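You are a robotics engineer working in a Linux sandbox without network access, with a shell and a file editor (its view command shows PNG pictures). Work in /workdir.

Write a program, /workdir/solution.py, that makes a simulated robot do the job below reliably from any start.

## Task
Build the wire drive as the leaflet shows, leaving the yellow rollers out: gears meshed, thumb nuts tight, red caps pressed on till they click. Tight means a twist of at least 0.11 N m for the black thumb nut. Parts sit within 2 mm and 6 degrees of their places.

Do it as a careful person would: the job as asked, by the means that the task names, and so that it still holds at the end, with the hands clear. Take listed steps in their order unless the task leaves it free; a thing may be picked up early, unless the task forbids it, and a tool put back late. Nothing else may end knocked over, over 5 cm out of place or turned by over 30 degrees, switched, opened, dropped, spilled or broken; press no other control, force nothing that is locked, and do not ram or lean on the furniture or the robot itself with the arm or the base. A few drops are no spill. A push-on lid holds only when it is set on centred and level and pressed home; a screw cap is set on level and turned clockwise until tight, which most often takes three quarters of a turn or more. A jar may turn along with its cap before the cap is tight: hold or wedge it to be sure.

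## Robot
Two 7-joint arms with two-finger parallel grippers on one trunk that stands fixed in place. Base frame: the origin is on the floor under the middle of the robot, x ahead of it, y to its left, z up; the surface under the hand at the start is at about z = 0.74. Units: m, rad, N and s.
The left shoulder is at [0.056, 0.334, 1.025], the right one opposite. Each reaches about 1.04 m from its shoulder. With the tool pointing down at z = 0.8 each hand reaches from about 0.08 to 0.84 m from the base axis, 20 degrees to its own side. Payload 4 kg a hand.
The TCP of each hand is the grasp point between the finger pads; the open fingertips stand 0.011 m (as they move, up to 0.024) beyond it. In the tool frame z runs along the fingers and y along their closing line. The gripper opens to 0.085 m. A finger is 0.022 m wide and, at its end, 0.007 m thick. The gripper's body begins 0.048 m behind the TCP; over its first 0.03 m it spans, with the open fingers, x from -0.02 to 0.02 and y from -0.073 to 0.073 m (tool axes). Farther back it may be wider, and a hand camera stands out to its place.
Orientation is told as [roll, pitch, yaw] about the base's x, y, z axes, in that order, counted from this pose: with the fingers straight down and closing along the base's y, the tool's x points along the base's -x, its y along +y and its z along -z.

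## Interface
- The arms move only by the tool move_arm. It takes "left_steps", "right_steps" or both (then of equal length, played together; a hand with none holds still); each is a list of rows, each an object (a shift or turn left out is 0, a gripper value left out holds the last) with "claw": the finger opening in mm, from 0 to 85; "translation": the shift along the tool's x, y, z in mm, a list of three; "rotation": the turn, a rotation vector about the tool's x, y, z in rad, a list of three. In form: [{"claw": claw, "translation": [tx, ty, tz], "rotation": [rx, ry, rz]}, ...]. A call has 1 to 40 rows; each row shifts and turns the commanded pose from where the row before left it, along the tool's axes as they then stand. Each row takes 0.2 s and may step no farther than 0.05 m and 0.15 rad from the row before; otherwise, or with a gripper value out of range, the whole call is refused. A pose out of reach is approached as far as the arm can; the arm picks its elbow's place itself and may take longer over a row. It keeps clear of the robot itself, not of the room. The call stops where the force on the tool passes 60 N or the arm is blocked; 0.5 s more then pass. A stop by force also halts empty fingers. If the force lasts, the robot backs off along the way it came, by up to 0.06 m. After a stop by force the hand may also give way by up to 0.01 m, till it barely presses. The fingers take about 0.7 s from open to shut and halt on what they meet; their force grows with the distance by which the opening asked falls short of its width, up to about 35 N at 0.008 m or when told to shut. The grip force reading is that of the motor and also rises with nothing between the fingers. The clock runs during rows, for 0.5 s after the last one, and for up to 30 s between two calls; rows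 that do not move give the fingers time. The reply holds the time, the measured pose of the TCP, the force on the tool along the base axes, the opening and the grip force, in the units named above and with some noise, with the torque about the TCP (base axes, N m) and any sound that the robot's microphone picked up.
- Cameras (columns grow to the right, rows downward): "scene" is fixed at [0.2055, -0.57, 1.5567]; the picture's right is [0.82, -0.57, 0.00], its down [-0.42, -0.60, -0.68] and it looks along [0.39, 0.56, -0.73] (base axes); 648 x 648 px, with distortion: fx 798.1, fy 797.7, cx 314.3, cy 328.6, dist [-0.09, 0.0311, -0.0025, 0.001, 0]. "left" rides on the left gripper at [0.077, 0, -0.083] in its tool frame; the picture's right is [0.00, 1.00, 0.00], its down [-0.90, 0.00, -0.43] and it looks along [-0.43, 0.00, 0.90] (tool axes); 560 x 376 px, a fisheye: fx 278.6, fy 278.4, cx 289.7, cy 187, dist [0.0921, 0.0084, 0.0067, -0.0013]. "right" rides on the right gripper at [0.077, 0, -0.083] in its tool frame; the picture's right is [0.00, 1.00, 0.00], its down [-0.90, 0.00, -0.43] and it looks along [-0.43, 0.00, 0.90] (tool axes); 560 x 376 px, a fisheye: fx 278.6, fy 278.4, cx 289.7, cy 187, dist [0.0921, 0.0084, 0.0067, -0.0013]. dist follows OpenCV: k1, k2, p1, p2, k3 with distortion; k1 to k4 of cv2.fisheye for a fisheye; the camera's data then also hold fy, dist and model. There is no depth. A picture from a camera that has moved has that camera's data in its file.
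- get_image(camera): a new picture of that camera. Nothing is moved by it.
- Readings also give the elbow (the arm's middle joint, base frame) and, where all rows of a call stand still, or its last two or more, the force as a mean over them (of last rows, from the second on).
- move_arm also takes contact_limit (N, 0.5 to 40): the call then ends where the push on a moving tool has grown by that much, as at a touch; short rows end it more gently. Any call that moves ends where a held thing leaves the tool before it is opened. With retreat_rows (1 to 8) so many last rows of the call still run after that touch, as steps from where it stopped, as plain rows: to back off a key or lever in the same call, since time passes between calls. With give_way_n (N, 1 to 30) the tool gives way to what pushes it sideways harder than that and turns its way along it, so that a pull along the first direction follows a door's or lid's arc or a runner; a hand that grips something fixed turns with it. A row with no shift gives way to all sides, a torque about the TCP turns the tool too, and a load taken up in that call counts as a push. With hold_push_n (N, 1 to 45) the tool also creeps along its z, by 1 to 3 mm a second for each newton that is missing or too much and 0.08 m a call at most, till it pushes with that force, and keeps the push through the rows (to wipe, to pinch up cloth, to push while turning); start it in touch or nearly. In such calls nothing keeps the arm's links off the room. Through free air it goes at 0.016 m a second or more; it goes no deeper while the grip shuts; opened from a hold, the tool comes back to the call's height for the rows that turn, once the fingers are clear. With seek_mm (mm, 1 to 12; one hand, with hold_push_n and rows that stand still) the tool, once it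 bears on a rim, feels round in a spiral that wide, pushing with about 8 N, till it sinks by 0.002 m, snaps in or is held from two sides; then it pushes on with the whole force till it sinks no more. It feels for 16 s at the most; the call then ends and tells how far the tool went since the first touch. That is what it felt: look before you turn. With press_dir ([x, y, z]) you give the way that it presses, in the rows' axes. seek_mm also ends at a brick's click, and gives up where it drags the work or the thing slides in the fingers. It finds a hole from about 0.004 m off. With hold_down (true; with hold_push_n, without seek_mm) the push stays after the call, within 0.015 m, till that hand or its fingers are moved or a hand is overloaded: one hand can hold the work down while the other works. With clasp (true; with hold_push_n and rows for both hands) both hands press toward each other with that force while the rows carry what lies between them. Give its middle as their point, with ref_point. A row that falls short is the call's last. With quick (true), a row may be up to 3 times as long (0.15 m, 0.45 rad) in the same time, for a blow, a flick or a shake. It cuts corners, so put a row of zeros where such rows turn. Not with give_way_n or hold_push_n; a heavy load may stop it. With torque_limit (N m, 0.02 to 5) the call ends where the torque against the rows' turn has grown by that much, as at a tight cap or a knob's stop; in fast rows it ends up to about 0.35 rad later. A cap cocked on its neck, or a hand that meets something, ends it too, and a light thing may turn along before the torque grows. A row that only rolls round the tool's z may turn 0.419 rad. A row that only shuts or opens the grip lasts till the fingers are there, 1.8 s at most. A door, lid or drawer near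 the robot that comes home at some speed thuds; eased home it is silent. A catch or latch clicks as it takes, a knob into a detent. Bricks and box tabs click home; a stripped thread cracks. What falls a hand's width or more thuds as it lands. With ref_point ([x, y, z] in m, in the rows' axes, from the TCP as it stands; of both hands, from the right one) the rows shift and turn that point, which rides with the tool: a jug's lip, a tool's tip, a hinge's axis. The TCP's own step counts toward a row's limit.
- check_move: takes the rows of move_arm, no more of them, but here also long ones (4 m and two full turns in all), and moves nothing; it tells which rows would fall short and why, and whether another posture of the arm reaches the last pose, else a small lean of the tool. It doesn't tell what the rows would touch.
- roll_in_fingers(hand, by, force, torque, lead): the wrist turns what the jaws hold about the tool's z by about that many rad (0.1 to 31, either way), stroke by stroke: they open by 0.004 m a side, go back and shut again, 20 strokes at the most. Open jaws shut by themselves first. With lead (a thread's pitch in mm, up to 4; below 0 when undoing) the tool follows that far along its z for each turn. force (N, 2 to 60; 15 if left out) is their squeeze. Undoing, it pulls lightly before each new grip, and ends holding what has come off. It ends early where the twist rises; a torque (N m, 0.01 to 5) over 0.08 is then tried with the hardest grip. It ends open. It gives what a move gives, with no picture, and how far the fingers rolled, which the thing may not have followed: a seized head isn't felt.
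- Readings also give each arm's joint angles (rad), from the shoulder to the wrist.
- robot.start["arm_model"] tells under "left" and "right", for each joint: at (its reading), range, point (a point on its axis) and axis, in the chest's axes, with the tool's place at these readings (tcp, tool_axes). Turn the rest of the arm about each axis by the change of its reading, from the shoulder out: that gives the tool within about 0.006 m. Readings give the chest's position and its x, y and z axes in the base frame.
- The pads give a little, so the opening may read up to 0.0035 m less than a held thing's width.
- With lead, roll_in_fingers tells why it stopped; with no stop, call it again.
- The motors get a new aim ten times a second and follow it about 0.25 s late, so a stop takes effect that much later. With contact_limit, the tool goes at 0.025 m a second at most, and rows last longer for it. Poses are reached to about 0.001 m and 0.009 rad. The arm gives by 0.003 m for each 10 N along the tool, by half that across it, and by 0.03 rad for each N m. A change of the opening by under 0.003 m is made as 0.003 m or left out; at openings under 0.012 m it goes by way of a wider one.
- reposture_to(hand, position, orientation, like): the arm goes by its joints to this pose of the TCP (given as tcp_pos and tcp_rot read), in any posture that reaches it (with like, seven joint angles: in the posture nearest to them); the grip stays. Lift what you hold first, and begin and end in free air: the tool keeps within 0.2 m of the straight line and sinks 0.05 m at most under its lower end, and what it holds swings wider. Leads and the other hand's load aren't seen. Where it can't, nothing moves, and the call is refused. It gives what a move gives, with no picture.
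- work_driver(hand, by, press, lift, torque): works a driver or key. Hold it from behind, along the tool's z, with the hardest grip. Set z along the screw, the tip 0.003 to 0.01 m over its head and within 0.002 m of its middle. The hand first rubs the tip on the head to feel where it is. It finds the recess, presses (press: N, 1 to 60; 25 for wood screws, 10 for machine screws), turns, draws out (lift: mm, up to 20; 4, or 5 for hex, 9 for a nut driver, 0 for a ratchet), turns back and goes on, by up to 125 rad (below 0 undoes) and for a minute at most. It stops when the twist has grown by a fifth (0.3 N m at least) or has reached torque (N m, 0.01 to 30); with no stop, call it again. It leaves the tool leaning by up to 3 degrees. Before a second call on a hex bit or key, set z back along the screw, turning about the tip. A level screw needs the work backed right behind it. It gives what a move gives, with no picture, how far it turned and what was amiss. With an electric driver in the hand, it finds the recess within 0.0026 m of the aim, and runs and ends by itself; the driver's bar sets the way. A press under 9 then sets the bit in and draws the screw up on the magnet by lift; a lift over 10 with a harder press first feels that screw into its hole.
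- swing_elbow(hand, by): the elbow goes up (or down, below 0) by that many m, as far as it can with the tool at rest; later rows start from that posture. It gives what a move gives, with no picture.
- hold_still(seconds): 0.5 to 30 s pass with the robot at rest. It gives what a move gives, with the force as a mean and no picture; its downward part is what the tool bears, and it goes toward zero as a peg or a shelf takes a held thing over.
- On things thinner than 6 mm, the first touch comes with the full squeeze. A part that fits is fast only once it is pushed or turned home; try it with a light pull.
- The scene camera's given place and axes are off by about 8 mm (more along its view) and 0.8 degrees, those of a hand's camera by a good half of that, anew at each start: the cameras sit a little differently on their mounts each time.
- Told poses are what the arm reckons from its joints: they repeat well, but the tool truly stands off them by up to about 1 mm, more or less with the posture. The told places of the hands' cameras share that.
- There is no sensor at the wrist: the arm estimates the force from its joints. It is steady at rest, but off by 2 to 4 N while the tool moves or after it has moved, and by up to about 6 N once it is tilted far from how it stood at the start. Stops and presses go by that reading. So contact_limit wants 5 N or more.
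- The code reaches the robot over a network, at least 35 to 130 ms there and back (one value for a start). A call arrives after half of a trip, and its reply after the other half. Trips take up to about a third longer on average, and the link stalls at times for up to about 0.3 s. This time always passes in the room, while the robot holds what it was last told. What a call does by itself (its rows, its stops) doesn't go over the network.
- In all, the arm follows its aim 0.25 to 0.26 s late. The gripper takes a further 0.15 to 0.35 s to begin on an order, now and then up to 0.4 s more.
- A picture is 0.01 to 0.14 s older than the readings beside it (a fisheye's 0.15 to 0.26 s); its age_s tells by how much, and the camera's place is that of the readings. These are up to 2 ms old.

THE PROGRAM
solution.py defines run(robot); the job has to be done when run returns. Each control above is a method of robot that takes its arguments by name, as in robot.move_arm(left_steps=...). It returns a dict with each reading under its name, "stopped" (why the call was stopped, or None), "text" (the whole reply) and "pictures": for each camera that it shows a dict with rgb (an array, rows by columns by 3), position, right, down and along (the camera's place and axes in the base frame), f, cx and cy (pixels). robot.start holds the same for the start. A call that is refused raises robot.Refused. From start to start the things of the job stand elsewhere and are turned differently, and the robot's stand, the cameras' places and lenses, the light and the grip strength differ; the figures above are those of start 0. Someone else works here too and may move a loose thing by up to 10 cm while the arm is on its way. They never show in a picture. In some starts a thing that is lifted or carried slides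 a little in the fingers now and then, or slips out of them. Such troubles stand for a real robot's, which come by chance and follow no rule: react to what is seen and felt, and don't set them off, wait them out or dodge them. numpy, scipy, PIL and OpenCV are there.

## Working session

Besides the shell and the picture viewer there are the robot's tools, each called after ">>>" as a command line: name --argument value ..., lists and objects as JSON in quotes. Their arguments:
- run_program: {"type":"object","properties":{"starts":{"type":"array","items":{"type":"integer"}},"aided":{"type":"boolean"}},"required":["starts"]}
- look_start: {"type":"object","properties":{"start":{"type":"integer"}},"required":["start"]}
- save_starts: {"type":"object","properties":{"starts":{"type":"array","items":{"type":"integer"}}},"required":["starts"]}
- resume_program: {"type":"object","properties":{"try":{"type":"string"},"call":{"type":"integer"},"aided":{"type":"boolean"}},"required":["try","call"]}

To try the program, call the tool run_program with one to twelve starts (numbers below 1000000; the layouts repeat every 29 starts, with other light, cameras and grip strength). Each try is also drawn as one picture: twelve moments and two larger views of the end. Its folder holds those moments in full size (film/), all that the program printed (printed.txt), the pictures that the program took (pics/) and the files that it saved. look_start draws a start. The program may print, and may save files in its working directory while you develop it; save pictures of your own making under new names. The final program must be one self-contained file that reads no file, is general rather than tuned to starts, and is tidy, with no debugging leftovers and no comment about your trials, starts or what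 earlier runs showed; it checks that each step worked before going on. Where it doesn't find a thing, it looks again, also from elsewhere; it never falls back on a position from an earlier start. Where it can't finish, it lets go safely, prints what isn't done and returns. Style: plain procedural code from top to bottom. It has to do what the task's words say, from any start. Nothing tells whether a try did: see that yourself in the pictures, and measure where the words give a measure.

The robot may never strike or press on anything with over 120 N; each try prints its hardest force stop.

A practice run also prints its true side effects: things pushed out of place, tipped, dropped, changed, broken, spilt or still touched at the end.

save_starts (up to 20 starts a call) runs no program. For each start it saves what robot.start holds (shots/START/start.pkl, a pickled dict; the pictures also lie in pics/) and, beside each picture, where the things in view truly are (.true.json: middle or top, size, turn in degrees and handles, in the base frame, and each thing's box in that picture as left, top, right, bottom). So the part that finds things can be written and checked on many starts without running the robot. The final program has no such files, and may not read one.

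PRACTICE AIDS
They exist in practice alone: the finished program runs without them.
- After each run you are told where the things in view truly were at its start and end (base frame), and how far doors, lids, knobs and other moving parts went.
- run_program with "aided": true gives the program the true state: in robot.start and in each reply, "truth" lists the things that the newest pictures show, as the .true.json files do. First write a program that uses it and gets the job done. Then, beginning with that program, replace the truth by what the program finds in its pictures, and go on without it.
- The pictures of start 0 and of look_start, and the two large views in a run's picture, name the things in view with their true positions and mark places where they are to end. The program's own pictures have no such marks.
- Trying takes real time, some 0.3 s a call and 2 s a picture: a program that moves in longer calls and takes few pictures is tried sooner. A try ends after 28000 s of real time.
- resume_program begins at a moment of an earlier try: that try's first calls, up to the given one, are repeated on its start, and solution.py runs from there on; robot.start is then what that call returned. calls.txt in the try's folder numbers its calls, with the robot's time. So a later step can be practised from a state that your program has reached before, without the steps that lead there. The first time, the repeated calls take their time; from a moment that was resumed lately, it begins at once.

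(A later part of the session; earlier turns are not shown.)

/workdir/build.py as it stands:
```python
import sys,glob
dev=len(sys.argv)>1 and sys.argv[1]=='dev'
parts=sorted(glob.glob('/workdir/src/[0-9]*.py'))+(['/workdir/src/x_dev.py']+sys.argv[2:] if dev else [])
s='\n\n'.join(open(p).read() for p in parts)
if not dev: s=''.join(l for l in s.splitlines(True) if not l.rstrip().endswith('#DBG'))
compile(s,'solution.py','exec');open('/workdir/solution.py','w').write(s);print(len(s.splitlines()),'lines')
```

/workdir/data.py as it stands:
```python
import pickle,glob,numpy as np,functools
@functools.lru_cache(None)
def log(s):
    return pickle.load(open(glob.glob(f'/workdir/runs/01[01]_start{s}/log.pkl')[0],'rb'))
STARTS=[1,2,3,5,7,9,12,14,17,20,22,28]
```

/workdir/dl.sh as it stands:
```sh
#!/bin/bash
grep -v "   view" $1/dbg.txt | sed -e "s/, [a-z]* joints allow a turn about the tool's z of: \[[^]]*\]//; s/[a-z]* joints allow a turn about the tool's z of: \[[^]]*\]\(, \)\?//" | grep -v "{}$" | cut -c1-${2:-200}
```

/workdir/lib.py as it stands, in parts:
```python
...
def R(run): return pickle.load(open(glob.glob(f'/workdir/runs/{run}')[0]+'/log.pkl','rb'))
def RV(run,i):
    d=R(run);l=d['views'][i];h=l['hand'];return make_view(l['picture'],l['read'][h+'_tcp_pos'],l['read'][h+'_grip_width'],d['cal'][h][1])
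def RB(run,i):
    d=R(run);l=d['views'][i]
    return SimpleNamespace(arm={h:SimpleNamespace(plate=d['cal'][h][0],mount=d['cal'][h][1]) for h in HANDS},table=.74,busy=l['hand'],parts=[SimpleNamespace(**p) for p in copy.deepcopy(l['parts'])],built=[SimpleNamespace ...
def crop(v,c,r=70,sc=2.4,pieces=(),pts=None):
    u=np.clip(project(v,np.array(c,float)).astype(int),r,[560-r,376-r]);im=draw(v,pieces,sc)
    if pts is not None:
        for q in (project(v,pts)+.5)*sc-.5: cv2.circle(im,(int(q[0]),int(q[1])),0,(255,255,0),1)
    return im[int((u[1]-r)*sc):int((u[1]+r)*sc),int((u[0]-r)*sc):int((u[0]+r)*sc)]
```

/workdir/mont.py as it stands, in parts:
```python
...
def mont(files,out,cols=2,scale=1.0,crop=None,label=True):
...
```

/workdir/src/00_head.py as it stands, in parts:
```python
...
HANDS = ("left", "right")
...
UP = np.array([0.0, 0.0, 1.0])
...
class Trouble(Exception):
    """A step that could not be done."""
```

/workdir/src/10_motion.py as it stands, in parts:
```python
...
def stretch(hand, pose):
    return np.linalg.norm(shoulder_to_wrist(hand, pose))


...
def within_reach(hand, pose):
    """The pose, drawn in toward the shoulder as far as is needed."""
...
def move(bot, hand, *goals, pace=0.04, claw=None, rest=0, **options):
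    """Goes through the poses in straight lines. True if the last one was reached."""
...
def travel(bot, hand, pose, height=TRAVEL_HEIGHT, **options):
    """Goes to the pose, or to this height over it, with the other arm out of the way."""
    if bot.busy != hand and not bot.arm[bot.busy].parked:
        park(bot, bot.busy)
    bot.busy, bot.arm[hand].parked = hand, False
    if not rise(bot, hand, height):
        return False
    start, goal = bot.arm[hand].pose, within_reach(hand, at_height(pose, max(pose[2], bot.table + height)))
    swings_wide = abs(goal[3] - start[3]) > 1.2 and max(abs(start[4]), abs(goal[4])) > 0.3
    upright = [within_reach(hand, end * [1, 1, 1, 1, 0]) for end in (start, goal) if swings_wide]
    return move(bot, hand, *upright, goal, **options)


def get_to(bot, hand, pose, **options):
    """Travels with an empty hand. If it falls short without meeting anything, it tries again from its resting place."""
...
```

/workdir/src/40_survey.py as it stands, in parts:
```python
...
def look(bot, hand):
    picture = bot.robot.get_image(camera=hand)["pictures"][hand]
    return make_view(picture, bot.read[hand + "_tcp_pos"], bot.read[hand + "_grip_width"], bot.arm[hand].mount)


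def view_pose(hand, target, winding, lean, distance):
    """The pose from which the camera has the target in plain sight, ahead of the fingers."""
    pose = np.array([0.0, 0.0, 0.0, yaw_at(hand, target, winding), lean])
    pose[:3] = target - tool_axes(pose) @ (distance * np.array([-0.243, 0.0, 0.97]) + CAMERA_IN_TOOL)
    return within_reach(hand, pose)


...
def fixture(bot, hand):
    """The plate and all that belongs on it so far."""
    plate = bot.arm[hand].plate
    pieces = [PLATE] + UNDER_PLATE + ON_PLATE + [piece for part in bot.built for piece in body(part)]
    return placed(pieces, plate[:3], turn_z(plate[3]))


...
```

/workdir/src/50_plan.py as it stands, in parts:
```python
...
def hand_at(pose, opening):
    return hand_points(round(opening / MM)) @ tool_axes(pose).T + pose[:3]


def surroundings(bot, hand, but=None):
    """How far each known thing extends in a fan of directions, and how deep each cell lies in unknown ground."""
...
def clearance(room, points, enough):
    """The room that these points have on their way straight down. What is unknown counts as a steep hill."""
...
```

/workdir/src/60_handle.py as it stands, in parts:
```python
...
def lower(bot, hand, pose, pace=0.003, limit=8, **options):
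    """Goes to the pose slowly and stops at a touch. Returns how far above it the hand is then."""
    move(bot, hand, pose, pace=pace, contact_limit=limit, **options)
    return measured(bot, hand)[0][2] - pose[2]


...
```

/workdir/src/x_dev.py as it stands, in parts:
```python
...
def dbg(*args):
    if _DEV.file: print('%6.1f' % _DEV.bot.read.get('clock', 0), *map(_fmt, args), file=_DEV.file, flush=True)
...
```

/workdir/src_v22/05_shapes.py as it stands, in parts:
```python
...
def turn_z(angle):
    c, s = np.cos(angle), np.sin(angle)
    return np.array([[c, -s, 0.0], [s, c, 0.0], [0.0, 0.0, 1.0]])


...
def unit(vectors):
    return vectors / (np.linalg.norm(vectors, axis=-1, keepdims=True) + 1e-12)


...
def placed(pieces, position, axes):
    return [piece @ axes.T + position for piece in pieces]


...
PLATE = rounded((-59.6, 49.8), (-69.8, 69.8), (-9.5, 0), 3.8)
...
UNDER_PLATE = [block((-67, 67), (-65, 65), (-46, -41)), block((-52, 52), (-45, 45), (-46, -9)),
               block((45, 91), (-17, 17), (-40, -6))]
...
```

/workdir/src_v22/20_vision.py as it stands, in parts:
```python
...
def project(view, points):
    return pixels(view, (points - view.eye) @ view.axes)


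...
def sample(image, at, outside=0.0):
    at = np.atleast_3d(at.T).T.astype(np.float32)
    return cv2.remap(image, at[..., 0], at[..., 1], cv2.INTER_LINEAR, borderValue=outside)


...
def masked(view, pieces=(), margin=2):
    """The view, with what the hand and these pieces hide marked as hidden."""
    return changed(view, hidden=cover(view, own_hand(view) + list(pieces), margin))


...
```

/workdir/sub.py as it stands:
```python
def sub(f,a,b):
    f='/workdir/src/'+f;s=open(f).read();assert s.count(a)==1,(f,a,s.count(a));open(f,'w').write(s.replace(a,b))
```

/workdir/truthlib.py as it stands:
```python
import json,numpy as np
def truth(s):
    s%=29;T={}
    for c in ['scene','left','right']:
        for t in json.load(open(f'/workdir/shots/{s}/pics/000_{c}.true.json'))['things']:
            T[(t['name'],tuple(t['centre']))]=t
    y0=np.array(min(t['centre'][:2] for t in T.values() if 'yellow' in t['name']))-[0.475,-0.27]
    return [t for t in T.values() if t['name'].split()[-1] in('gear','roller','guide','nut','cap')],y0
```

>>> run_program --starts '[33,35,37,39,40,42,44,45]'

```text
start 33: the program ran to its end; ended at 972 s after 327 calls; force stops 0; side effects: none; picture: runs/023_start33/film.png
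truly, at the start (base frame, m): drive gear middle [0.518, -0.112, 0.75], turned -8.0 degrees; grooved blue roller middle [0.579, 0.221, 0.746], turned -11.0 degrees; drive gear middle [0.509, 0.162, 0.75], turned 77.0 degrees; grooved blue roller middle [0.684, 0.064, 0.746], turned -62.0 degrees; drive gear middle [0.655, 0.312, 0.75], turned -16.0 degrees; plain black roller middle [0.348, 0.089, 0.746], turned -54.0 degrees; drive gear middle [0.334, 0.374, 0.75], turned -104.0 degrees; plain black roller middle [0.327, -0.185, 0.746], turned -6.0 degrees; brass wire guide middle [0.629, 0.085, 0.754], turned -17.0 degrees; black thumb nut middle [0.51, 0.276, 0.753], turned -30.0 degrees; red axle cap middle [0.554, -0.053, 0.746], turned -46.0 degrees; black thumb nut middle [0.373, 0.238, 0.753], turned -174.0 degrees; red axle cap middle [0.346, 0.018, 0.746], turned -110.0 degrees; grooved yellow roller middle [0.475, -0.22, 0.746], turned -90.0 degrees; grooved yellow roller middle [0.543, -0.22, 0.746], turned -90.0 degrees
truly, at the end (base frame, m): drive gear middle [0.543, 0.01, 0.796], turned 37.0 degrees; grooved blue roller middle [0.507, 0.071, 0.8], turned -51.0 degrees; drive gear middle [0.507, 0.01, 0.796], turned 154.0 degrees; grooved blue roller middle [0.507, 0.01, 0.8], turned -97.0 degrees; drive gear middle [0.543, 0.07, 0.796], turned 63.0 degrees; plain black roller middle [0.543, 0.07, 0.8], turned -74.0 degrees; drive gear middle [0.507, 0.07, 0.796], turned -113.0 degrees; plain black roller middle [0.544, 0.01, 0.8], turned 28.0 degrees; brass wire guide middle [0.525, 0.04, 0.808], turned -91.0 degrees; black thumb nut middle [0.507, 0.07, 0.82], turned -52.0 degrees; red axle cap middle [0.543, 0.01, 0.813], turned 14.0 degrees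; black thumb nut middle [0.507, 0.01, 0.82], turned 105.0 degrees; red axle cap middle [0.543, 0.07, 0.813], turned -88.0 degrees; silver nozzle middle [0.5, -0.53, 0.897], turned -90.0 degrees; burnt insulator middle [0.48, -0.42, 0.746], turned -90.0 degrees; grooved yellow roller middle [0.475, -0.22, 0.746], turned -90.0 degrees
The wire drive is built.
real 690 s, clock 972, pictures 71

start 35: the program ran to its end; ended at 1506 s after 594 calls; force stops 0; side effects: none; picture: runs/023_start35/film.png
truly, at the start (base frame, m): drive gear middle [0.456, 0.143, 0.75], turned -34.0 degrees; grooved blue roller middle [0.483, -0.104, 0.746], turned 29.0 degrees; drive gear middle [0.754, 0.221, 0.75], turned 96.0 degrees; grooved blue roller middle [0.473, -0.186, 0.746], turned -80.0 degrees; drive gear middle [0.422, 0.028, 0.75], turned 140.0 degrees; plain black roller middle [0.691, -0.094, 0.746], turned 134.0 degrees; drive gear middle [0.582, 0.159, 0.75], turned 55.0 degrees; plain black roller middle [0.731, 0.058, 0.746], turned 124.0 degrees; brass wire guide middle [0.714, -0.004, 0.754], turned -60.0 degrees; black thumb nut middle [0.666, 0.175, 0.753], turned -9.0 degrees; red axle cap middle [0.641, 0.05, 0.746], turned -127.0 degrees; black thumb nut middle [0.635, -0.102, 0.753], turned 167.0 degrees; red axle cap middle [0.663, -0.218, 0.746], turned -162.0 degrees; grooved yellow roller middle [0.525, -0.27, 0.746], turned -90.0 degrees; grooved yellow roller middle [0.593, -0.27, 0.746], turned -90.0 degrees
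truly, at the end (base frame, m): drive gear middle [0.557, 0.02, 0.796], turned -11.0 degrees; grooved blue roller middle [0.556, -0.04, 0.8], turned 32.0 degrees; drive gear middle [0.593, -0.04, 0.796], turned 117.0 degrees; grooved blue roller middle [0.557, 0.02, 0.8], turned -40.0 degrees; drive gear middle [0.557, -0.04, 0.796], turned -107.0 degrees; plain black roller middle [0.593, 0.02, 0.8], turned 167.0 degrees; drive gear middle [0.593, 0.02, 0.796], turned 138.0 degrees; plain black roller middle [0.593, -0.041, 0.8], turned 143.0 degrees; brass wire guide middle [0.575, -0.01, 0.808], turned 91.0 degrees; black thumb nut middle [0.557, 0.02, 0.82], turned -29.0 degrees; red axle cap middle [0.641, 0.05, 0.746], turned -127.0 degrees; black thumb nut middle [0.557, -0.04, 0.82], turned -15.0 degrees; red axle cap middle [0.593, 0.02, 0.813], turned 98.0 degrees; copper contact tip middle [0.55, -0.58, 0.927], turned -90.0 degrees; silver nozzle middle [0.55, -0.58, 0.897], turned -90.0 degrees; burnt insulator middle [0.53, -0.47, 0.746], turned -90.0 degrees
Stopped, as no cap was found. Not done: cap
real 1013 s, clock 1506, pictures 194

start 37: the program ran to its end; ended at 902 s after 303 calls; force stops 0; side effects: none; picture: runs/023_start37/film.png
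truly, at the start (base frame, m): drive gear middle [0.569, -0.239, 0.75], turned -104.0 degrees; grooved blue roller middle [0.35, -0.061, 0.746], turned -17.0 degrees; drive gear middle [0.653, 0.236, 0.75], turned -21.0 degrees; grooved blue roller middle [0.332, -0.16, 0.746], turned 19.0 degrees; drive gear middle [0.411, 0.16, 0.75], turned 65.0 degrees; plain black roller middle [0.391, 0.003, 0.746], turned -139.0 degrees; drive gear middle [0.533, 0.244, 0.75], turned -15.0 degrees; plain black roller middle [0.664, -0.204, 0.746], turned 156.0 degrees; brass wire guide middle [0.505, 0.064, 0.754], turned 151.0 degrees; black thumb nut middle [0.569, 0.158, 0.753], turned -41.0 degrees; red axle cap middle [0.42, -0.185, 0.746], turned -70.0 degrees; black thumb nut middle [0.649, 0.1, 0.753], turned -131.0 degrees; red axle cap middle [0.602, -0.156, 0.746], turned -76.0 degrees; grooved yellow roller middle [0.475, -0.32, 0.746], turned -90.0 degrees; grooved yellow roller middle [0.543, -0.32, 0.746], turned -90.0 degrees
truly, at the end (base frame, m): drive gear middle [0.507, -0.03, 0.796], turned 167.0 degrees; grooved blue roller middle [0.507, -0.03, 0.8], turned -12.0 degrees; drive gear middle [0.543, -0.09, 0.796], turned -49.0 degrees; grooved blue roller middle [0.506, -0.089, 0.8], turned 41.0 degrees; drive gear middle [0.507, -0.09, 0.796], turned 16.0 degrees; plain black roller middle [0.543, -0.03, 0.8], turned -129.0 degrees; drive gear middle [0.543, -0.03, 0.796], turned -77.0 degrees; plain black roller middle [0.543, -0.089, 0.8], turned -161.0 degrees; brass wire guide middle [0.525, -0.059, 0.808], turned 90.0 degrees; black thumb nut middle [0.507, -0.03, 0.82], turned -60.0 degrees; red axle cap middle [0.543, -0.03, 0.813], turned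 -178.0 degrees; black thumb nut middle [0.507, -0.09, 0.82], turned -153.0 degrees; red axle cap middle [0.543, -0.09, 0.813], turned -99.0 degrees; grooved yellow roller middle [0.475, -0.32, 0.746], turned -90.0 degrees; silver nozzle middle [0.5, -0.63, 0.897], turned -90.0 degrees; burnt insulator middle [0.48, -0.52, 0.746], turned -90.0 degrees
The black roller slipped out of the fingers.
The wire drive is built.
real 673 s, clock 902, pictures 68

start 39: the program ran to its end; ended at 1060 s after 376 calls; force stops 0; side effects: none; picture: runs/023_start39/film.png
truly, at the start (base frame, m): drive gear middle [0.572, 0.361, 0.75], turned 145.0 degrees; grooved blue roller middle [0.415, 0.107, 0.746], turned 107.0 degrees; drive gear middle [0.605, 0.169, 0.75], turned -178.0 degrees; grooved blue roller middle [0.635, -0.017, 0.746], turned 73.0 degrees; drive gear middle [0.527, 0.152, 0.75], turned 159.0 degrees; plain black roller middle [0.389, -0.01, 0.746], turned -61.0 degrees; drive gear middle [0.576, -0.104, 0.75], turned 93.0 degrees; plain black roller middle [0.57, 0.246, 0.746], turned 41.0 degrees; brass wire guide middle [0.723, 0.22, 0.754], turned -86.0 degrees; black thumb nut middle [0.5, 0.296, 0.753], turned -9.0 degrees; red axle cap middle [0.638, 0.235, 0.746], turned -180.0 degrees; black thumb nut middle [0.383, 0.19, 0.753], turned -100.0 degrees; red axle cap middle [0.509, -0.152, 0.746], turned -75.0 degrees; grooved yellow roller middle [0.475, -0.22, 0.746], turned -90.0 degrees; grooved yellow roller middle [0.543, -0.22, 0.746], turned -90.0 degrees; burnt insulator middle [0.48, -0.42, 0.746], turned -90.0 degrees
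truly, at the end (base frame, m): drive gear middle [0.507, 0.07, 0.796], turned 144.0 degrees; grooved blue roller middle [0.507, 0.071, 0.8], turned 88.0 degrees; drive gear middle [0.507, 0.01, 0.796], turned -87.0 degrees; grooved blue roller middle [0.507, 0.01, 0.8], turned 40.0 degrees; drive gear middle [0.543, 0.01, 0.796], turned -62.0 degrees; plain black roller middle [0.543, 0.011, 0.8], turned -71.0 degrees; drive gear middle [0.543, 0.07, 0.796], turned 106.0 degrees; plain black roller middle [0.543, 0.071, 0.8], turned -39.0 degrees; brass wire guide middle [0.525, 0.04, 0.808], turned 89.0 degrees; black thumb nut middle [0.507, 0.07, 0.82], turned -31.0 degrees; red axle cap middle [0.543, 0.07, 0.813], turned 163.0 degrees; black thumb nut middle [0.507, 0.01, 0.82], turned -113.0 degrees; red axle cap middle [0.543, 0.01, 0.813], turned -62.0 degrees; silver nozzle middle [0.5, -0.53, 0.897], turned -90.0 degrees; burnt insulator middle [0.48, -0.42, 0.746], turned -90.0 degrees; grooved yellow roller middle [0.475, -0.22, 0.746], turned -90.0 degrees
The black roller slipped out of the fingers.
The guide slipped out of the fingers.
The wire drive is built.
real 758 s, clock 1060, pictures 91

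start 40: the program ran to its end; ended at 872 s after 293 calls; force stops 0; side effects: none; picture: runs/023_start40/film.png
truly, at the start (base frame, m): drive gear middle [0.299, 0.134, 0.75], turned 38.0 degrees; grooved blue roller middle [0.631, 0.035, 0.746], turned -105.0 degrees; drive gear middle [0.616, 0.146, 0.75], turned 18.0 degrees; grooved blue roller middle [0.64, -0.157, 0.746], turned 158.0 degrees; drive gear middle [0.425, -0.138, 0.75], turned -23.0 degrees; plain black roller middle [0.635, -0.341, 0.746], turned -37.0 degrees; drive gear middle [0.416, 0.238, 0.75], turned 112.0 degrees; plain black roller middle [0.42, 0.103, 0.746], turned 40.0 degrees; brass wire guide middle [0.516, 0.065, 0.754], turned -116.0 degrees; black thumb nut middle [0.577, 0.237, 0.753], turned -178.0 degrees; red axle cap middle [0.561, -0.198, 0.746], turned -112.0 degrees; black thumb nut middle [0.379, -0.025, 0.753], turned 115.0 degrees; red axle cap middle [0.711, -0.207, 0.746], turned -126.0 degrees; grooved yellow roller middle [0.475, -0.32, 0.746], turned -90.0 degrees; grooved yellow roller middle [0.543, -0.32, 0.746], turned -90.0 degrees
truly, at the end (base frame, m): drive gear middle [0.507, -0.09, 0.796], turned -25.0 degrees; grooved blue roller middle [0.506, -0.09, 0.8], turned -87.0 degrees; drive gear middle [0.543, -0.09, 0.796], turned -6.0 degrees; grooved blue roller middle [0.507, -0.03, 0.8], turned -161.0 degrees; drive gear middle [0.507, -0.03, 0.796], turned -113.0 degrees; plain black roller middle [0.544, -0.03, 0.8], turned 19.0 degrees; drive gear middle [0.543, -0.03, 0.796], turned 60.0 degrees; plain black roller middle [0.543, -0.09, 0.8], turned 51.0 degrees; brass wire guide middle [0.525, -0.06,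 0.808], turned -90.0 degrees; black thumb nut middle [0.507, -0.03, 0.82], turned 157.0 degrees; red axle cap middle [0.543, -0.03, 0.813], turned 148.0 degrees; black thumb nut middle [0.507, -0.09, 0.82], turned 102.0 degrees; red axle cap middle [0.543, -0.09, 0.813], turned -111.0 degrees; copper contact tip middle [0.5, -0.63, 0.927], turned -90.0 degrees; grooved yellow roller middle [0.475, -0.32, 0.746], turned -90.0 degrees; silver nozzle middle [0.5, -0.63, 0.897], turned -90.0 degrees
The wire drive is built.
real 645 s, clock 872, pictures 65

start 42: the program ran to its end; ended at 849 s after 282 calls; force stops 0; side effects: none; picture: runs/023_start42/film.png
truly, at the start (base frame, m): drive gear middle [0.538, 0.018, 0.75], turned 16.0 degrees; grooved blue roller middle [0.537, -0.058, 0.746], turned -117.0 degrees; drive gear middle [0.396, 0.276, 0.75], turned -83.0 degrees; grooved blue roller middle [0.625, 0.0, 0.746], turned -51.0 degrees; drive gear middle [0.65, 0.187, 0.75], turned -119.0 degrees; plain black roller middle [0.381, 0.1, 0.746], turned 107.0 degrees; drive gear middle [0.334, 0.406, 0.75], turned 27.0 degrees; plain black roller middle [0.491, 0.253, 0.746], turned 151.0 degrees; brass wire guide middle [0.599, 0.398, 0.754], turned 86.0 degrees; black thumb nut middle [0.532, 0.317, 0.753], turned 150.0 degrees; red axle cap middle [0.682, 0.31, 0.746], turned -11.0 degrees; black thumb nut middle [0.476, 0.313, 0.753], turned 71.0 degrees; red axle cap middle [0.659, 0.068, 0.746], turned 135.0 degrees; grooved yellow roller middle [0.475, -0.12, 0.746], turned -90.0 degrees; grooved yellow roller middle [0.543, -0.12, 0.746], turned -90.0 degrees; burnt insulator middle [0.48, -0.32, 0.746], turned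 -90.0 degrees
truly, at the end (base frame, m): drive gear middle [0.543, 0.17, 0.796], turned 103.0 degrees; grooved blue roller middle [0.507, 0.17, 0.8], turned -127.0 degrees; drive gear middle [0.507, 0.11, 0.796], turned 14.0 degrees; grooved blue roller middle [0.507, 0.11, 0.8], turned -84.0 degrees; drive gear middle [0.543, 0.11, 0.796], turned -124.0 degrees; plain black roller middle [0.543, 0.17, 0.8], turned 82.0 degrees; drive gear middle [0.507, 0.17, 0.796], turned 7.0 degrees; plain black roller middle [0.544, 0.11, 0.8], turned 81.0 degrees; brass wire guide middle [0.525, 0.14, 0.808], turned 91.0 degrees; black thumb nut middle [0.507, 0.11, 0.82], turned 134.0 degrees; red axle cap middle [0.543, 0.17, 0.813], turned -26.0 degrees; black thumb nut middle [0.507, 0.17, 0.82], turned 56.0 degrees; red axle cap middle [0.543, 0.11, 0.813], turned -117.0 degrees; silver nozzle middle [0.5, -0.43, 0.897], turned -90.0 degrees; burnt insulator middle [0.48, -0.32, 0.746], turned -90.0 degrees; red tray middle [0.53, -0.58, 0.752], turned -90.0 degrees
The wire drive is built.
real 623 s, clock 849, pictures 62

start 44: the program ran to its end; ended at 1045 s after 379 calls; force stops 0; side effects: none; picture: runs/023_start44/film.png
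truly, at the start (base frame, m): drive gear middle [0.441, 0.012, 0.75], turned -151.0 degrees; grooved blue roller middle [0.459, -0.271, 0.746], turned -82.0 degrees; drive gear middle [0.527, 0.158, 0.75], turned 176.0 degrees; grooved blue roller middle [0.431, -0.184, 0.746], turned 85.0 degrees; drive gear middle [0.61, 0.263, 0.75], turned -136.0 degrees; plain black roller middle [0.578, -0.148, 0.746], turned -88.0 degrees; drive gear middle [0.359, 0.228, 0.75], turned -114.0 degrees; plain black roller middle [0.648, 0.11, 0.746], turned 86.0 degrees; brass wire guide middle [0.697, -0.045, 0.754], turned -92.0 degrees; black thumb nut middle [0.704, -0.085, 0.753], turned 6.0 degrees; red axle cap middle [0.495, 0.095, 0.746], turned 174.0 degrees; black thumb nut middle [0.781, 0.214, 0.753], turned -76.0 degrees; red axle cap middle [0.682, -0.173, 0.746], turned 72.0 degrees; grooved yellow roller middle [0.525, -0.27, 0.746], turned -90.0 degrees; grooved yellow roller middle [0.593, -0.27, 0.746], turned -90.0 degrees; copper contact tip middle [0.55, -0.58, 0.927], turned -90.0 degrees
truly, at the end (base frame, m): drive gear middle [0.557, 0.02, 0.796], turned 107.0 degrees; grooved blue roller middle [0.557, -0.039, 0.8], turned -34.0 degrees; drive gear middle [0.557, -0.04, 0.796], turned -84.0 degrees; grooved blue roller middle [0.557, 0.02, 0.8], turned 126.0 degrees; drive gear middle [0.593, 0.02, 0.796], turned -56.0 degrees; plain black roller middle [0.593, 0.021, 0.8], turned -54.0 degrees; drive gear middle [0.593, -0.04, 0.796], turned -125.0 degrees; plain black roller middle [0.593, -0.04, 0.8], turned 51.0 degrees; brass wire guide middle [0.575, -0.01, 0.808], turned -90.0 degrees; black thumb nut middle [0.557, 0.02, 0.82],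 turned 22.0 degrees; red axle cap middle [0.593, 0.02, 0.813], turned 128.0 degrees; black thumb nut middle [0.557, -0.04, 0.82], turned -57.0 degrees; red axle cap middle [0.593, -0.04, 0.813], turned 9.0 degrees; copper contact tip middle [0.55, -0.58, 0.927], turned -90.0 degrees; silver nozzle middle [0.55, -0.58, 0.897], turned -90.0 degrees; burnt insulator middle [0.53, -0.47, 0.746], turned -90.0 degrees
The cap slipped out of the fingers.
The wire drive is built.
real 739 s, clock 1045, pictures 91

start 45: the program ran to its end; ended at 1254 s after 459 calls; force stops 0; side effects: none; picture: runs/023_start45/film.png
truly, at the start (base frame, m): drive gear middle [0.658, 0.05, 0.75], turned 120.0 degrees; grooved blue roller middle [0.613, -0.027, 0.746], turned 106.0 degrees; drive gear middle [0.382, 0.275, 0.75], turned -149.0 degrees; grooved blue roller middle [0.354, -0.1, 0.746], turned -85.0 degrees; drive gear middle [0.553, 0.329, 0.75], turned 157.0 degrees; plain black roller middle [0.515, -0.078, 0.746], turned 53.0 degrees; drive gear middle [0.394, 0.08, 0.75], turned 107.0 degrees; plain black roller middle [0.447, -0.094, 0.746], turned 162.0 degrees; brass wire guide middle [0.598, 0.07, 0.754], turned -106.0 degrees; black thumb nut middle [0.6, 0.218, 0.753], turned -64.0 degrees; red axle cap middle [0.534, 0.154, 0.746], turned 30.0 degrees; black thumb nut middle [0.448, 0.189, 0.753], turned 106.0 degrees; red axle cap middle [0.672, -0.188, 0.746], turned -17.0 degrees; grooved yellow roller middle [0.475, -0.22, 0.746], turned -90.0 degrees; grooved yellow roller middle [0.543, -0.22, 0.746], turned -90.0 degrees; copper contact tip middle [0.5, -0.53, 0.927], turned -90.0 degrees
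truly, at the end (base frame, m): drive gear middle [0.543, 0.01, 0.796], turned 117.0 degrees; grooved blue roller middle [0.507, 0.01, 0.8], turned -32.0 degrees; drive gear middle [0.543, 0.07, 0.796], turned -57.0 degrees; grooved blue roller middle [0.507, 0.07, 0.8], turned -81.0 degrees; drive gear middle [0.507, 0.01, 0.796], turned -126.0 degrees; plain black roller middle [0.544, 0.01, 0.8], turned 116.0 degrees; drive gear middle [0.507, 0.07, 0.796], turned 147.0 degrees; plain black roller middle [0.544, 0.07, 0.8], turned 151.0 degrees; brass wire guide middle [0.525, 0.04, 0.808], turned -90.0 degrees; black thumb nut middle [0.507, 0.01, 0.82], turned -85.0 degrees; red axle cap middle [0.543, 0.07, 0.813], turned -52.0 degrees; black thumb nut middle [0.507, 0.07, 0.82], turned 103.0 degrees; red axle cap middle [0.543, 0.01, 0.813], turned 4.0 degrees; silver nozzle middle [0.5, -0.53, 0.897], turned -90.0 degrees; burnt insulator middle [0.48, -0.42, 0.746], turned -90.0 degrees; grooved yellow roller middle [0.475, -0.22, 0.746], turned -90.0 degrees
The guide slipped out of the fingers.
The guide slipped out of the fingers.
The guide slipped out of the fingers.
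The wire drive is built.
real 883 s, clock 1254, pictures 118
```

```bash
cd /workdir && ./dl.sh runs/023_start35 200 | sed -n '1,24p'; ./dl.sh runs/023_start35 200 | tail -40; grep "   view" runs/023_start35/dbg.txt | sed -n '1,24p' | cut -c1-80
```

```text
  28.6 cal left [575.087  -9.644 786.047  -2.906] [ 3.461  0.669  0.42   6.949 -3.159  3.585] 0.818
  28.6 pinion -0.070
  64.7 cal right [575.075 -10.719 785.911  -7.481] [-4.501  1.733 -6.128 -5.287  8.325  4.656] 0.877
  64.7 pinion 0.075
  64.7 part black roller [0.757 0.222 0.75 ] 0.710 {black roller: 0.540, gear: 0.527}
  64.7 part black roller [0.732 0.057 0.746] 1.048 {black roller: 2.576}
  64.7 part black roller [ 0.691 -0.095  0.746] 0.904 {gear: 0.077, black roller: 2.991}
  64.7 part blue roller [ 0.472 -0.188  0.746] 0.826 {blue roller: 1.475}
  64.7 part blue roller [ 0.482 -0.104  0.746] 0.964 {blue roller: 2.131}
  64.7 part cap [ 0.662 -0.219  0.746] 0.799 {cap: 3.369}
  64.7 part gear [0.584 0.159 0.75 ] 0.906 {gear: 4.772, black roller: 0.022}
  64.7 part gear [0.457 0.144 0.75 ] 0.914 {gear: 2.252, black roller: 0.248, thumb nut: 0.032}
  64.7 part gear [0.422 0.028 0.75 ] 1.011 {gear: 2.255, thumb nut: 0.028}
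  64.7 part guide [ 0.715 -0.006  0.754] 1.073 {guide: 4.127}
  64.7 part thumb nut [ 0.811 -0.304  0.753] 0.204 {thumb nut: 0.005}
  64.7 part thumb nut [ 0.635 -0.104  0.753] 0.734 {thumb nut: 1.432}
  64.7 part thumb nut [0.668 0.175 0.753] 0.925 {thumb nut: 3.286}
  64.7 part yellow roller [ 0.592 -0.27   0.746] 0.768 {yellow roller: 7.859}
  64.7 part yellow roller [ 0.523 -0.27   0.746] 0.752 {yellow roller: 4.899}
  64.7 PICK gear left [0.584 0.159 0.775 0.65  0.   ] direct True free 6.000 cost 1.896
  87.3 aim gear gear [601.67  164.084 750.047] [17.375  4.684  0.135] yaw 0.177 fit 0.236 score 0.030 {gear: 4.772, black roller: 0.022}
  91.0 PICK gear left [0.457 0.144 0.775 0.52  0.   ] direct True free 6.000 cost 1.597
  98.2 aim gear gear [456.225 142.898 750.047] [-0.434 -0.884  0.135] yaw 0.106 fit 0.881 score 0.385 {gear: 3.159, black roller: 0.248, thumb nut: 0.085}
 102.1 down err [-0.225 -0.398  0.376]
 953.3 PICK cap right [ 0.662 -0.219  0.768 -0.78   0.   ] direct True free 6.000 cost 0.963
 962.2 aim cap cap [ 662.685 -218.904  745.911] [0.46  0.044 0.   ] yaw -0.004 fit 0.911 score 0.535 {cap: 5.995}
 966.9 down err [-0.485  0.204 -0.708]
 968.6 held 0.023 shift [-0.201 -0.381  0.   ] twist -0.000 fit 0.671
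 970.6 place ('cap', 18, 30, 20.8, 21.8) [ 0.594  0.019  0.835 -2.521  0.   ] free 6.000 cost 1.208
 975.0 entry err [-0.23   0.633 34.499] [-0.004, -0.002, -2.52]
 979.4 gap -0.001 [0.47  0.633] [0.4, 0.5, 2.6]
 986.0 cap touch -0.438
 986.0    call 341 move_arm {heard: snap}
 988.6 press 30 [-0.398 -0.146 -1.638] [-10.2, -5.8, 28.9]
 991.5 inspect ('cap', 18, 30, 20.8, 21.8) [0.171 0.202 0.018] 0.002 0.823
1087.8 travel failed [ 0.538 -0.044  0.905 -3.045 -0.5  ] [ 0.54  -0.027  0.907 -2.311 -0.482] [0.618, 1.201, 0.005, 0.356, 0.113, 2.053, 0.246] None
1104.4 holes 0.088 None
1104.4 examine plate cap 5 (array([17.337, 33.372, 35.405]), np.float64(24.4672922412231), np.float64(0.3333333333333333), np.float32(0.20669751))
1188.6 new thing [650.471  45.939 749.911] 0.433
1203.7 travel failed [ 0.544 -0.031  0.885 -3.033 -0.5  ] [ 0.541 -0.021  0.887 -2.423 -0.476] [0.586, 1.239, -0.082, 0.337, 0.134, 2.04, 0.117] None
1220.6 examine cap [650.471  45.939 739.911] 5 None
1220.6 new thing [ 402.072 -318.832  749.911] 0.500
1241.2 examine cap [ 402.072 -318.832  739.911] 5 None
1241.2 new thing [256.648  42.687 749.911] 0.448
1264.5 examine cap [256.648  42.687 739.911] 5 None
1264.5 new thing [ 555.099 -379.726  749.911] 0.429
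1284.6 examine cap [ 555.099 -379.726  739.911] 5 None
1284.6 new thing [433.735 381.453 750.047] 0.379
1310.3 examine cap [433.735 381.453 740.047] 5 None
1310.3 new thing [806.792 -95.911 749.911] 0.148
1329.0 travel failed [ 0.559  0.052  0.885  3.082 -0.5  ] [ 0.557  0.045  0.887  2.475 -0.476] [0.538, 1.246, -0.084, 0.319, 0.14, 2.051, 0.119] None
1345.9 examine cap [806.792 -95.911 740.047] 5 None
1345.9 new thing [ 525.262 -462.014  749.911] 0.339
1373.4 examine cap [ 525.262 -462.014  739.911] 5 None
1373.4 new thing [ 810.254 -159.89   750.047] 0.154
1396.2 examine cap [ 810.254 -159.89   739.911] 5 None
1396.2 new thing [ 803.728 -267.363  749.911] 0.214
1418.7 examine cap [ 803.728 -267.363  739.911] 5 None
1418.7 new thing [813.753 -50.286 750.047] 0.050
1441.7 examine cap [813.753 -50.286 739.911] 5 None
1441.7 new thing [815.661 -24.285 750.047] 0.019
1465.8 examine cap [815.661 -24.285 739.911] 5 None
1465.8 new thing [247.729 217.658 750.047] 0.161
1494.7 examine cap [247.729 217.658 740.047] 5 None
   7.5    view 0 call 4 ['find_plate', 'look_from'] [-0.202, 0.346, -0.728, 1.78
   9.9    view 1 call 6 ['find_plate', 'look_from'] [-0.131, 0.574, -0.559, 1.43
  12.9    view 2 call 8 ['find_plate', 'look_from'] [0.372, 0.951, -0.606, 0.757
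  14.6    view 3 call 10 ['survey', 'look_from'] [0.367, 1.025, -0.571, 0.824, 0
  16.7    view 4 call 12 ['survey', 'look_from'] [0.565, 0.661, -0.271, 1.639, 0
  19.4    view 5 call 14 ['survey', 'look_from'] [0.387, 0.923, -0.347, 0.97, 0.
  21.6    view 6 call 16 ['survey', 'look_from'] [0.763, 1.073, -0.045, 0.696, 0
  24.0    view 7 call 18 ['survey', 'look_from'] [0.487, 0.806, -0.124, 1.169, 0
  26.6    view 8 call 20 ['survey', 'look_from'] [0.641, 0.787, 0.087, 1.203, -0
  28.6    view 9 call 22 ['survey', 'look_from'] [0.894, 0.515, 0.26, 1.88, 0.09
  43.8    view 10 call 26 ['find_plate', 'look_from'] [-0.166, 0.323, -0.665, 1.
  46.1    view 11 call 28 ['find_plate', 'look_from'] [-0.106, 0.56, -0.506, 1.4
  49.1    view 12 call 30 ['find_plate', 'look_from'] [0.326, 0.901, -0.562, 0.8
  50.8    view 13 call 32 ['survey', 'look_from'] [0.33, 0.981, -0.532, 0.909, 0
  52.8    view 14 call 34 ['survey', 'look_from'] [0.559, 0.634, -0.241, 1.688, 
  55.6    view 15 call 36 ['survey', 'look_from'] [0.356, 0.88, -0.326, 1.061, 0
  57.7    view 16 call 38 ['survey', 'look_from'] [0.742, 1.03, -0.026, 0.794, 0
  60.1    view 17 call 40 ['survey', 'look_from'] [0.471, 0.771, -0.093, 1.237, 
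  62.7    view 18 call 42 ['survey', 'look_from'] [0.635, 0.75, 0.122, 1.274, -0
  64.7    view 19 call 44 ['survey', 'look_from'] [0.887, 0.492, 0.283, 1.922, 0
  87.3    view 20 call 49 ['aim', 'hover'] [0.192, 0.838, -0.222, 1.422, 0.215, 
  91.0    view 21 call 52 ['look_down_at', 'look_from'] [0.152, 0.707, -0.267, 1
  98.2    view 22 call 55 ['aim', 'hover'] [0.257, 0.654, -0.265, 1.852, 0.258, 
 103.7    view 23 call 59 ['pick_up', 'look_at_grip'] [0.276, 0.709, -0.239, 1.8
```

```bash
cd /workdir && cat mont.py; cat > /tmp/a.py <<'E'
import sys; sys.path.insert(0,'/workdir')
from lib import *
r='023_start35'
d=R(r); c=np.array([.641,.05,.746])
ims=[]
for i,l in enumerate(d['views']):
    if i>130: break
    v=RV(r,i); u=project(v,c)
    if 10<u[0]<550 and 10<u[1]<366:
        red=sample(v.red,u[None])[0,0]
        hid=sample(masked(v,fixture(RB(r,i),l['hand'])).hidden,u[None])[0,0]
        if red>.5:
            print(i,l['by'][-2],'red %.2f hid %d'%(red,hid),np.round(v.eye-c,2))
            im=crop(v,c,45,2,pieces=placed([PLATE]+UNDER_PLATE,d['cal'][l['hand']][0][:3],turn_z(d['cal'][l['hand']][0][3]))).copy(); cv2.putText(im,str(i),(2,14),0,.5,(255,255,255)); ims.append(im)
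ims=ims[:28]
while len(ims)%7: ims.append(0*ims[0])
cv2.imwrite('v/a.png',np.vstack([np.hstack(ims[k:k+7]) for k in range(0,len(ims),7)]))
E
python3 /tmp/a.py
```

```text
import sys,cv2,numpy as np
def mont(files,out,cols=2,scale=1.0,crop=None,label=True):
    ims=[]
    for f in files:
        im=cv2.imread(f) if isinstance(f,str) else f
        if crop: im=im[crop[1]:crop[3],crop[0]:crop[2]]
        im=cv2.resize(im,None,fx=scale,fy=scale,interpolation=cv2.INTER_CUBIC if scale>1 else cv2.INTER_AREA)
        if label and isinstance(f,str): cv2.putText(im,f.split('/')[-1][:-4],(3,15),0,0.5,(255,255,0),1)
        ims.append(im)
    H=max(i.shape[0] for i in ims);W=max(i.shape[1] for i in ims)
    ims=[np.pad(i,((0,H-i.shape[0]),(0,W-i.shape[1]),(0,0))) for i in ims]
    while len(ims)%cols: ims.append(np.zeros_like(ims[0]))
    cv2.imwrite(out,np.vstack([np.hstack(ims[i:i+cols]) for i in range(0,len(ims),cols)]))
if __name__=='__main__':
    crop=None if sys.argv[4]=='-' else list(map(int,sys.argv[4].split(',')))
    mont(sys.argv[5:],sys.argv[1],int(sys.argv[2]),float(sys.argv[3]),crop)
0 find_plate red 1.67 hid 1 [-0.3   0.16  0.31]
1 find_plate red 1.71 hid 1 [-0.11  0.18  0.29]
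2 find_plate red 1.20 hid 1 [-0.12 -0.04  0.29]
5 survey red 1.01 hid 1 [-0.09 -0.09  0.22]
7 survey red 1.73 hid 1 [-0.05 -0.1   0.22]
8 survey red 1.85 hid 1 [-0.03 -0.08  0.22]
9 survey red 1.02 hid 1 [-0.1  -0.05  0.25]
11 find_plate red 0.88 hid 1 [-0.12 -0.28  0.3 ]
12 find_plate red 1.32 hid 1 [-0.12 -0.08  0.3 ]
15 survey red 0.82 hid 1 [-0.1  -0.03  0.23]
16 survey red 1.27 hid 1 [-0.1   0.05  0.19]
17 survey red 1.73 hid 1 [-0.06 -0.02  0.23]
19 survey red 0.93 hid 1 [-0.11 -0.07  0.25]
20 aim red 1.68 hid 1 [-0.12  0.07  0.14]
21 look_down_at red 1.61 hid 1 [-0.11  0.07  0.26]
22 aim red 1.54 hid 1 [-0.25  0.06  0.14]
23 pick_up red 1.70 hid 1 [-0.25  0.06  0.11]
28 fit red 1.71 hid 1 [-0.04 -0.15  0.2 ]
29 aim red 1.65 hid 1 [-0.09  0.14  0.14]
31 fit red 1.64 hid 1 [-0.   -0.09  0.2 ]
34 look_down_at red 0.50 hid 1 [-0.27 -0.08  0.26]
37 views_round red 0.51 hid 1 [-0.19 -0.19  0.17]
52 aim red 1.76 hid 1 [0.   0.02 0.13]
53 pick_up red 1.67 hid 1 [0.   0.02 0.09]
57 views_round red 0.50 hid 1 [-0.19 -0.19  0.18]
63 aim red 0.96 hid 1 [ 0.13 -0.02  0.16]
64 pick_up red 0.94 hid 1 [ 0.12 -0.02  0.13]
73 fit red 1.71 hid 1 [-0.07  0.02  0.21]
78 aim red 1.51 hid 1 [ 0.07 -0.18  0.15]
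79 pick_up red 1.38 hid 1 [ 0.07 -0.18  0.12]
83 fit red 1.79 hid 1 [0.01 0.02 0.19]
85 look_everywhere red 1.03 hid 1 [-0.12 -0.28  0.3 ]
86 look_everywhere red 1.15 hid 1 [-0.17 -0.12  0.32]
90 look_everywhere red 1.70 hid 1 [-0.06 -0.16  0.29]
91 look_everywhere red 1.69 hid 1 [-0.3   0.16  0.31]
92 look_everywhere red 1.70 hid 1 [-0.11  0.18  0.29]
94 look_everywhere red 1.56 hid 1 [-0.35  0.27  0.31]
95 look_everywhere red 1.63 hid 1 [-0.14  0.27  0.3 ]
97 look_everywhere red 1.78 hid 1 [-0.06  0.06  0.29]
99 look_everywhere red 1.73 hid 1 [-0.07  0.    0.27]
100 look_everywhere red 1.48 hid 1 [ 0.09 -0.07  0.27]
101 look_everywhere red 1.21 hid 1 [0.14 0.07 0.27]
102 look_everywhere red 0.94 hid 1 [-0.22 -0.08  0.28]
104 look_everywhere red 1.37 hid 1 [ 0.1  -0.05  0.28]
105 look_everywhere red 1.40 hid 1 [ 0.14 -0.19  0.28]
106 look_down_at red 1.78 hid 1 [-0.01 -0.02  0.26]
111 views_round red 1.64 hid 1 [ 0.01 -0.17  0.2 ]
113 look_everywhere red 1.00 hid 1 [-0.12 -0.28  0.3 ]
114 look_everywhere red 1.13 hid 1 [-0.17 -0.12  0.32]
118 look_everywhere red 1.75 hid 1 [-0.06 -0.16  0.29]
119 look_everywhere red 1.64 hid 1 [-0.3   0.16  0.31]
120 look_everywhere red 1.70 hid 1 [-0.11  0.18  0.29]
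122 look_everywhere red 1.57 hid 1 [-0.35  0.27  0.31]
123 look_everywhere red 1.66 hid 1 [-0.14  0.27  0.3 ]
125 look_everywhere red 1.77 hid 1 [-0.06  0.06  0.28]
127 look_everywhere red 1.76 hid 1 [-0.07  0.    0.27]
128 look_everywhere red 1.46 hid 1 [ 0.09 -0.07  0.27]
129 look_everywhere red 1.18 hid 1 [0.14 0.07 0.27]
130 look_everywhere red 0.85 hid 1 [-0.22 -0.08  0.28]
```

View /workdir/v/a.png

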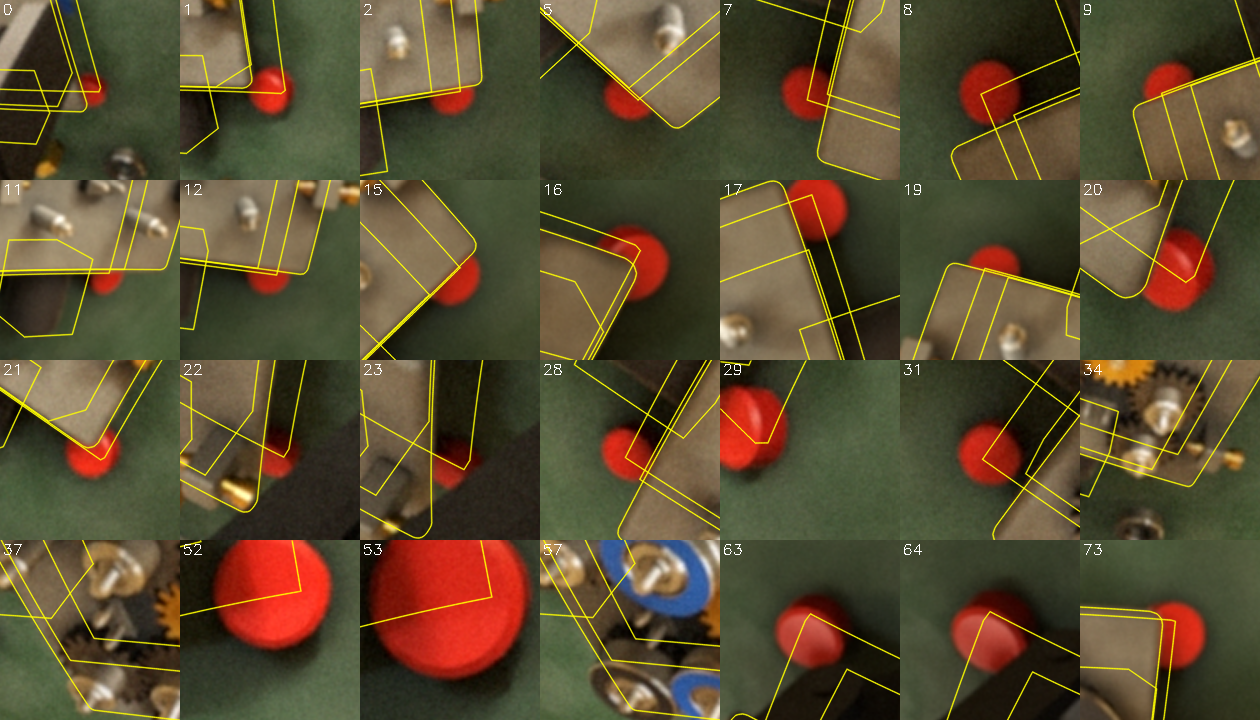

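```bash
cd /workdir && python3 - <<'E'
from sub import sub
sub('10_motion.py','''    upright = [within_reach(hand, end * [1, 1, 1, 1, 0]) for end in (start, goal) if swings_wide]
    return move(bot, hand, *upright, goal, **options)
''','''    corners = [start, *(end * [1, 1, 1, 1, 0] for end in (start, goal) if swings_wide), goal]
    way = [within_reach(hand, point) for first, last in zip(corners, corners[1:])
           for point in np.linspace(first, last, 2 + int(abs(last[3] - first[3]) / 0.4))[1:]]
    return move(bot, hand, *way, **options)
''')
E
cat > exp/under.py <<'E'
def install(bot, step):
    for hand in HANDS:
        room = surroundings(bot, hand)
        for winding in (0.2, 0.7, 1.2, 1.7, 2.2, 3.0, 3.8, 4.4, 5.0):
            for lean in (-1.05, -.9, -.75, -.6, -.45):
                pose = view_pose(hand, bot.arm[hand].plate[:3] - .03 * UP, winding, lean, 0.23)
                if stretch(hand, pose) > 0.3 and clearance(room, hand_at(pose, 0.085), 0.02) > 0.012:
                    if get_to(bot, hand, pose, claw=.085):
                        lower(bot, hand, pose, pace=.005, rest=2)
                        dbg('low', pose); look(bot, hand)
                    break
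    raise Trouble('done')
E
python3 build.py dev exp/under.py
```

```text
1705 lines
```

>>> run_program --starts '[4]' --aided true

```text
start 4: the program ran to its end; ended at 255 s after 127 calls; force stops 0; side effects: none; picture: runs/024_start4/film.png
truly, at the start (base frame, m): drive gear middle [0.518, -0.113, 0.75], turned -8.0 degrees; grooved blue roller middle [0.58, 0.22, 0.746], turned -11.0 degrees; drive gear middle [0.509, 0.162, 0.75], turned 77.0 degrees; grooved blue roller middle [0.684, 0.064, 0.746], turned -62.0 degrees; drive gear middle [0.656, 0.311, 0.75], turned -16.0 degrees; plain black roller middle [0.348, 0.089, 0.746], turned -54.0 degrees; drive gear middle [0.334, 0.374, 0.75], turned -104.0 degrees; plain black roller middle [0.327, -0.185, 0.746], turned -6.0 degrees; brass wire guide middle [0.629, 0.085, 0.754], turned -17.0 degrees; black thumb nut middle [0.51, 0.276, 0.753], turned -30.0 degrees; red axle cap middle [0.554, -0.053, 0.746], turned -46.0 degrees; black thumb nut middle [0.374, 0.237, 0.753], turned -174.0 degrees; red axle cap middle [0.346, 0.018, 0.746], turned -110.0 degrees; grooved yellow roller middle [0.475, -0.22, 0.746], turned -90.0 degrees; grooved yellow roller middle [0.543, -0.22, 0.746], turned -90.0 degrees
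truly, at the end (base frame, m): drive gear middle [0.518, -0.113, 0.75], turned -8.0 degrees; grooved blue roller middle [0.58, 0.22, 0.746], turned -11.0 degrees; drive gear middle [0.509, 0.162, 0.75], turned 77.0 degrees; grooved blue roller middle [0.684, 0.064, 0.746], turned -62.0 degrees; drive gear middle [0.656, 0.311, 0.75], turned -16.0 degrees; plain black roller middle [0.348, 0.089, 0.746], turned -54.0 degrees; drive gear middle [0.334, 0.374, 0.75], turned -104.0 degrees; plain black roller middle [0.327, -0.185, 0.746], turned -6.0 degrees; brass wire guide middle [0.629, 0.085, 0.754], turned -17.0 degrees; black thumb nut middle [0.51, 0.276, 0.753], turned -30.0 degrees; red axle cap middle [0.554, -0.053, 0.746], turned -46.0 degrees; black thumb nut middle [0.374, 0.237, 0.753], turned -174.0 degrees; red axle cap middle [0.346, 0.018, 0.746], turned -110.0 degrees; silver nozzle middle [0.5, -0.53, 0.897], turned -90.0 degrees; burnt insulator middle [0.48, -0.42, 0.746], turned -90.0 degrees; grooved yellow roller middle [0.475, -0.22, 0.746], turned -90.0 degrees
Stopped, as done. Not done: gear, gear, gear, gear, blue roller, blue roller, black roller, black roller, guide, thumb nut, thumb nut, cap, cap
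real 143 s, clock 255, pictures 38
```

```bash
cd /workdir && cat > /tmp/a.py <<'E'
import sys; sys.path.insert(0,'/workdir')
from lib import *
r='024_start4'
d=R(r)
def rect(v,c,half=.11,n=420,gain=1.5):
    # virtual pinhole view aimed at c
    z=unit(c-v.eye);x=unit(np.cross(z,UP));y=np.cross(z,x);D=np.linalg.norm(c-v.eye)
    g=np.linspace(-half,half,n);P=c+g[None,:,None]*x+g[int(n*.15):int(n*.85),None,None]*y
    im=sample(v.rgb,project(v,P))
    return np.uint8(np.clip(255*(im/255)**.6,0,255))[:,:,::-1].copy()
ims=[]
for i in range(20,len(d['views'])):
    l=d['views'][i];v=RV(r,i);p=d['cal'][l['hand']][0];c=p[:3]-.02*UP
    e=v.eye-c; print(i,'az %.0f el %.0f'%(np.degrees(np.arctan2(e[1],e[0])),np.degrees(np.arcsin(unit(e)[2]))))
    im=rect(v,c);cv2.putText(im,str(i),(2,14),0,.5,(255,255,255));ims.append(im)
mont([ims[k] for k in (0,1,2,3,4,5,10,11,12,13,14,16)],'v/a.png',3)
E
python3 /tmp/a.py
```

```text
20 az 160 el 40
21 az -172 el 13
22 az -143 el 13
23 az -115 el 13
24 az -136 el 18
25 az 169 el 37
26 az 86 el 23
27 az 57 el 15
28 az 75 el 13
29 az -153 el 32
30 az 178 el 15
31 az 150 el 14
32 az 130 el 15
33 az 160 el 18
34 az -152 el 24
35 az -98 el 20
36 az -64 el 16
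37 az -68 el 15
```

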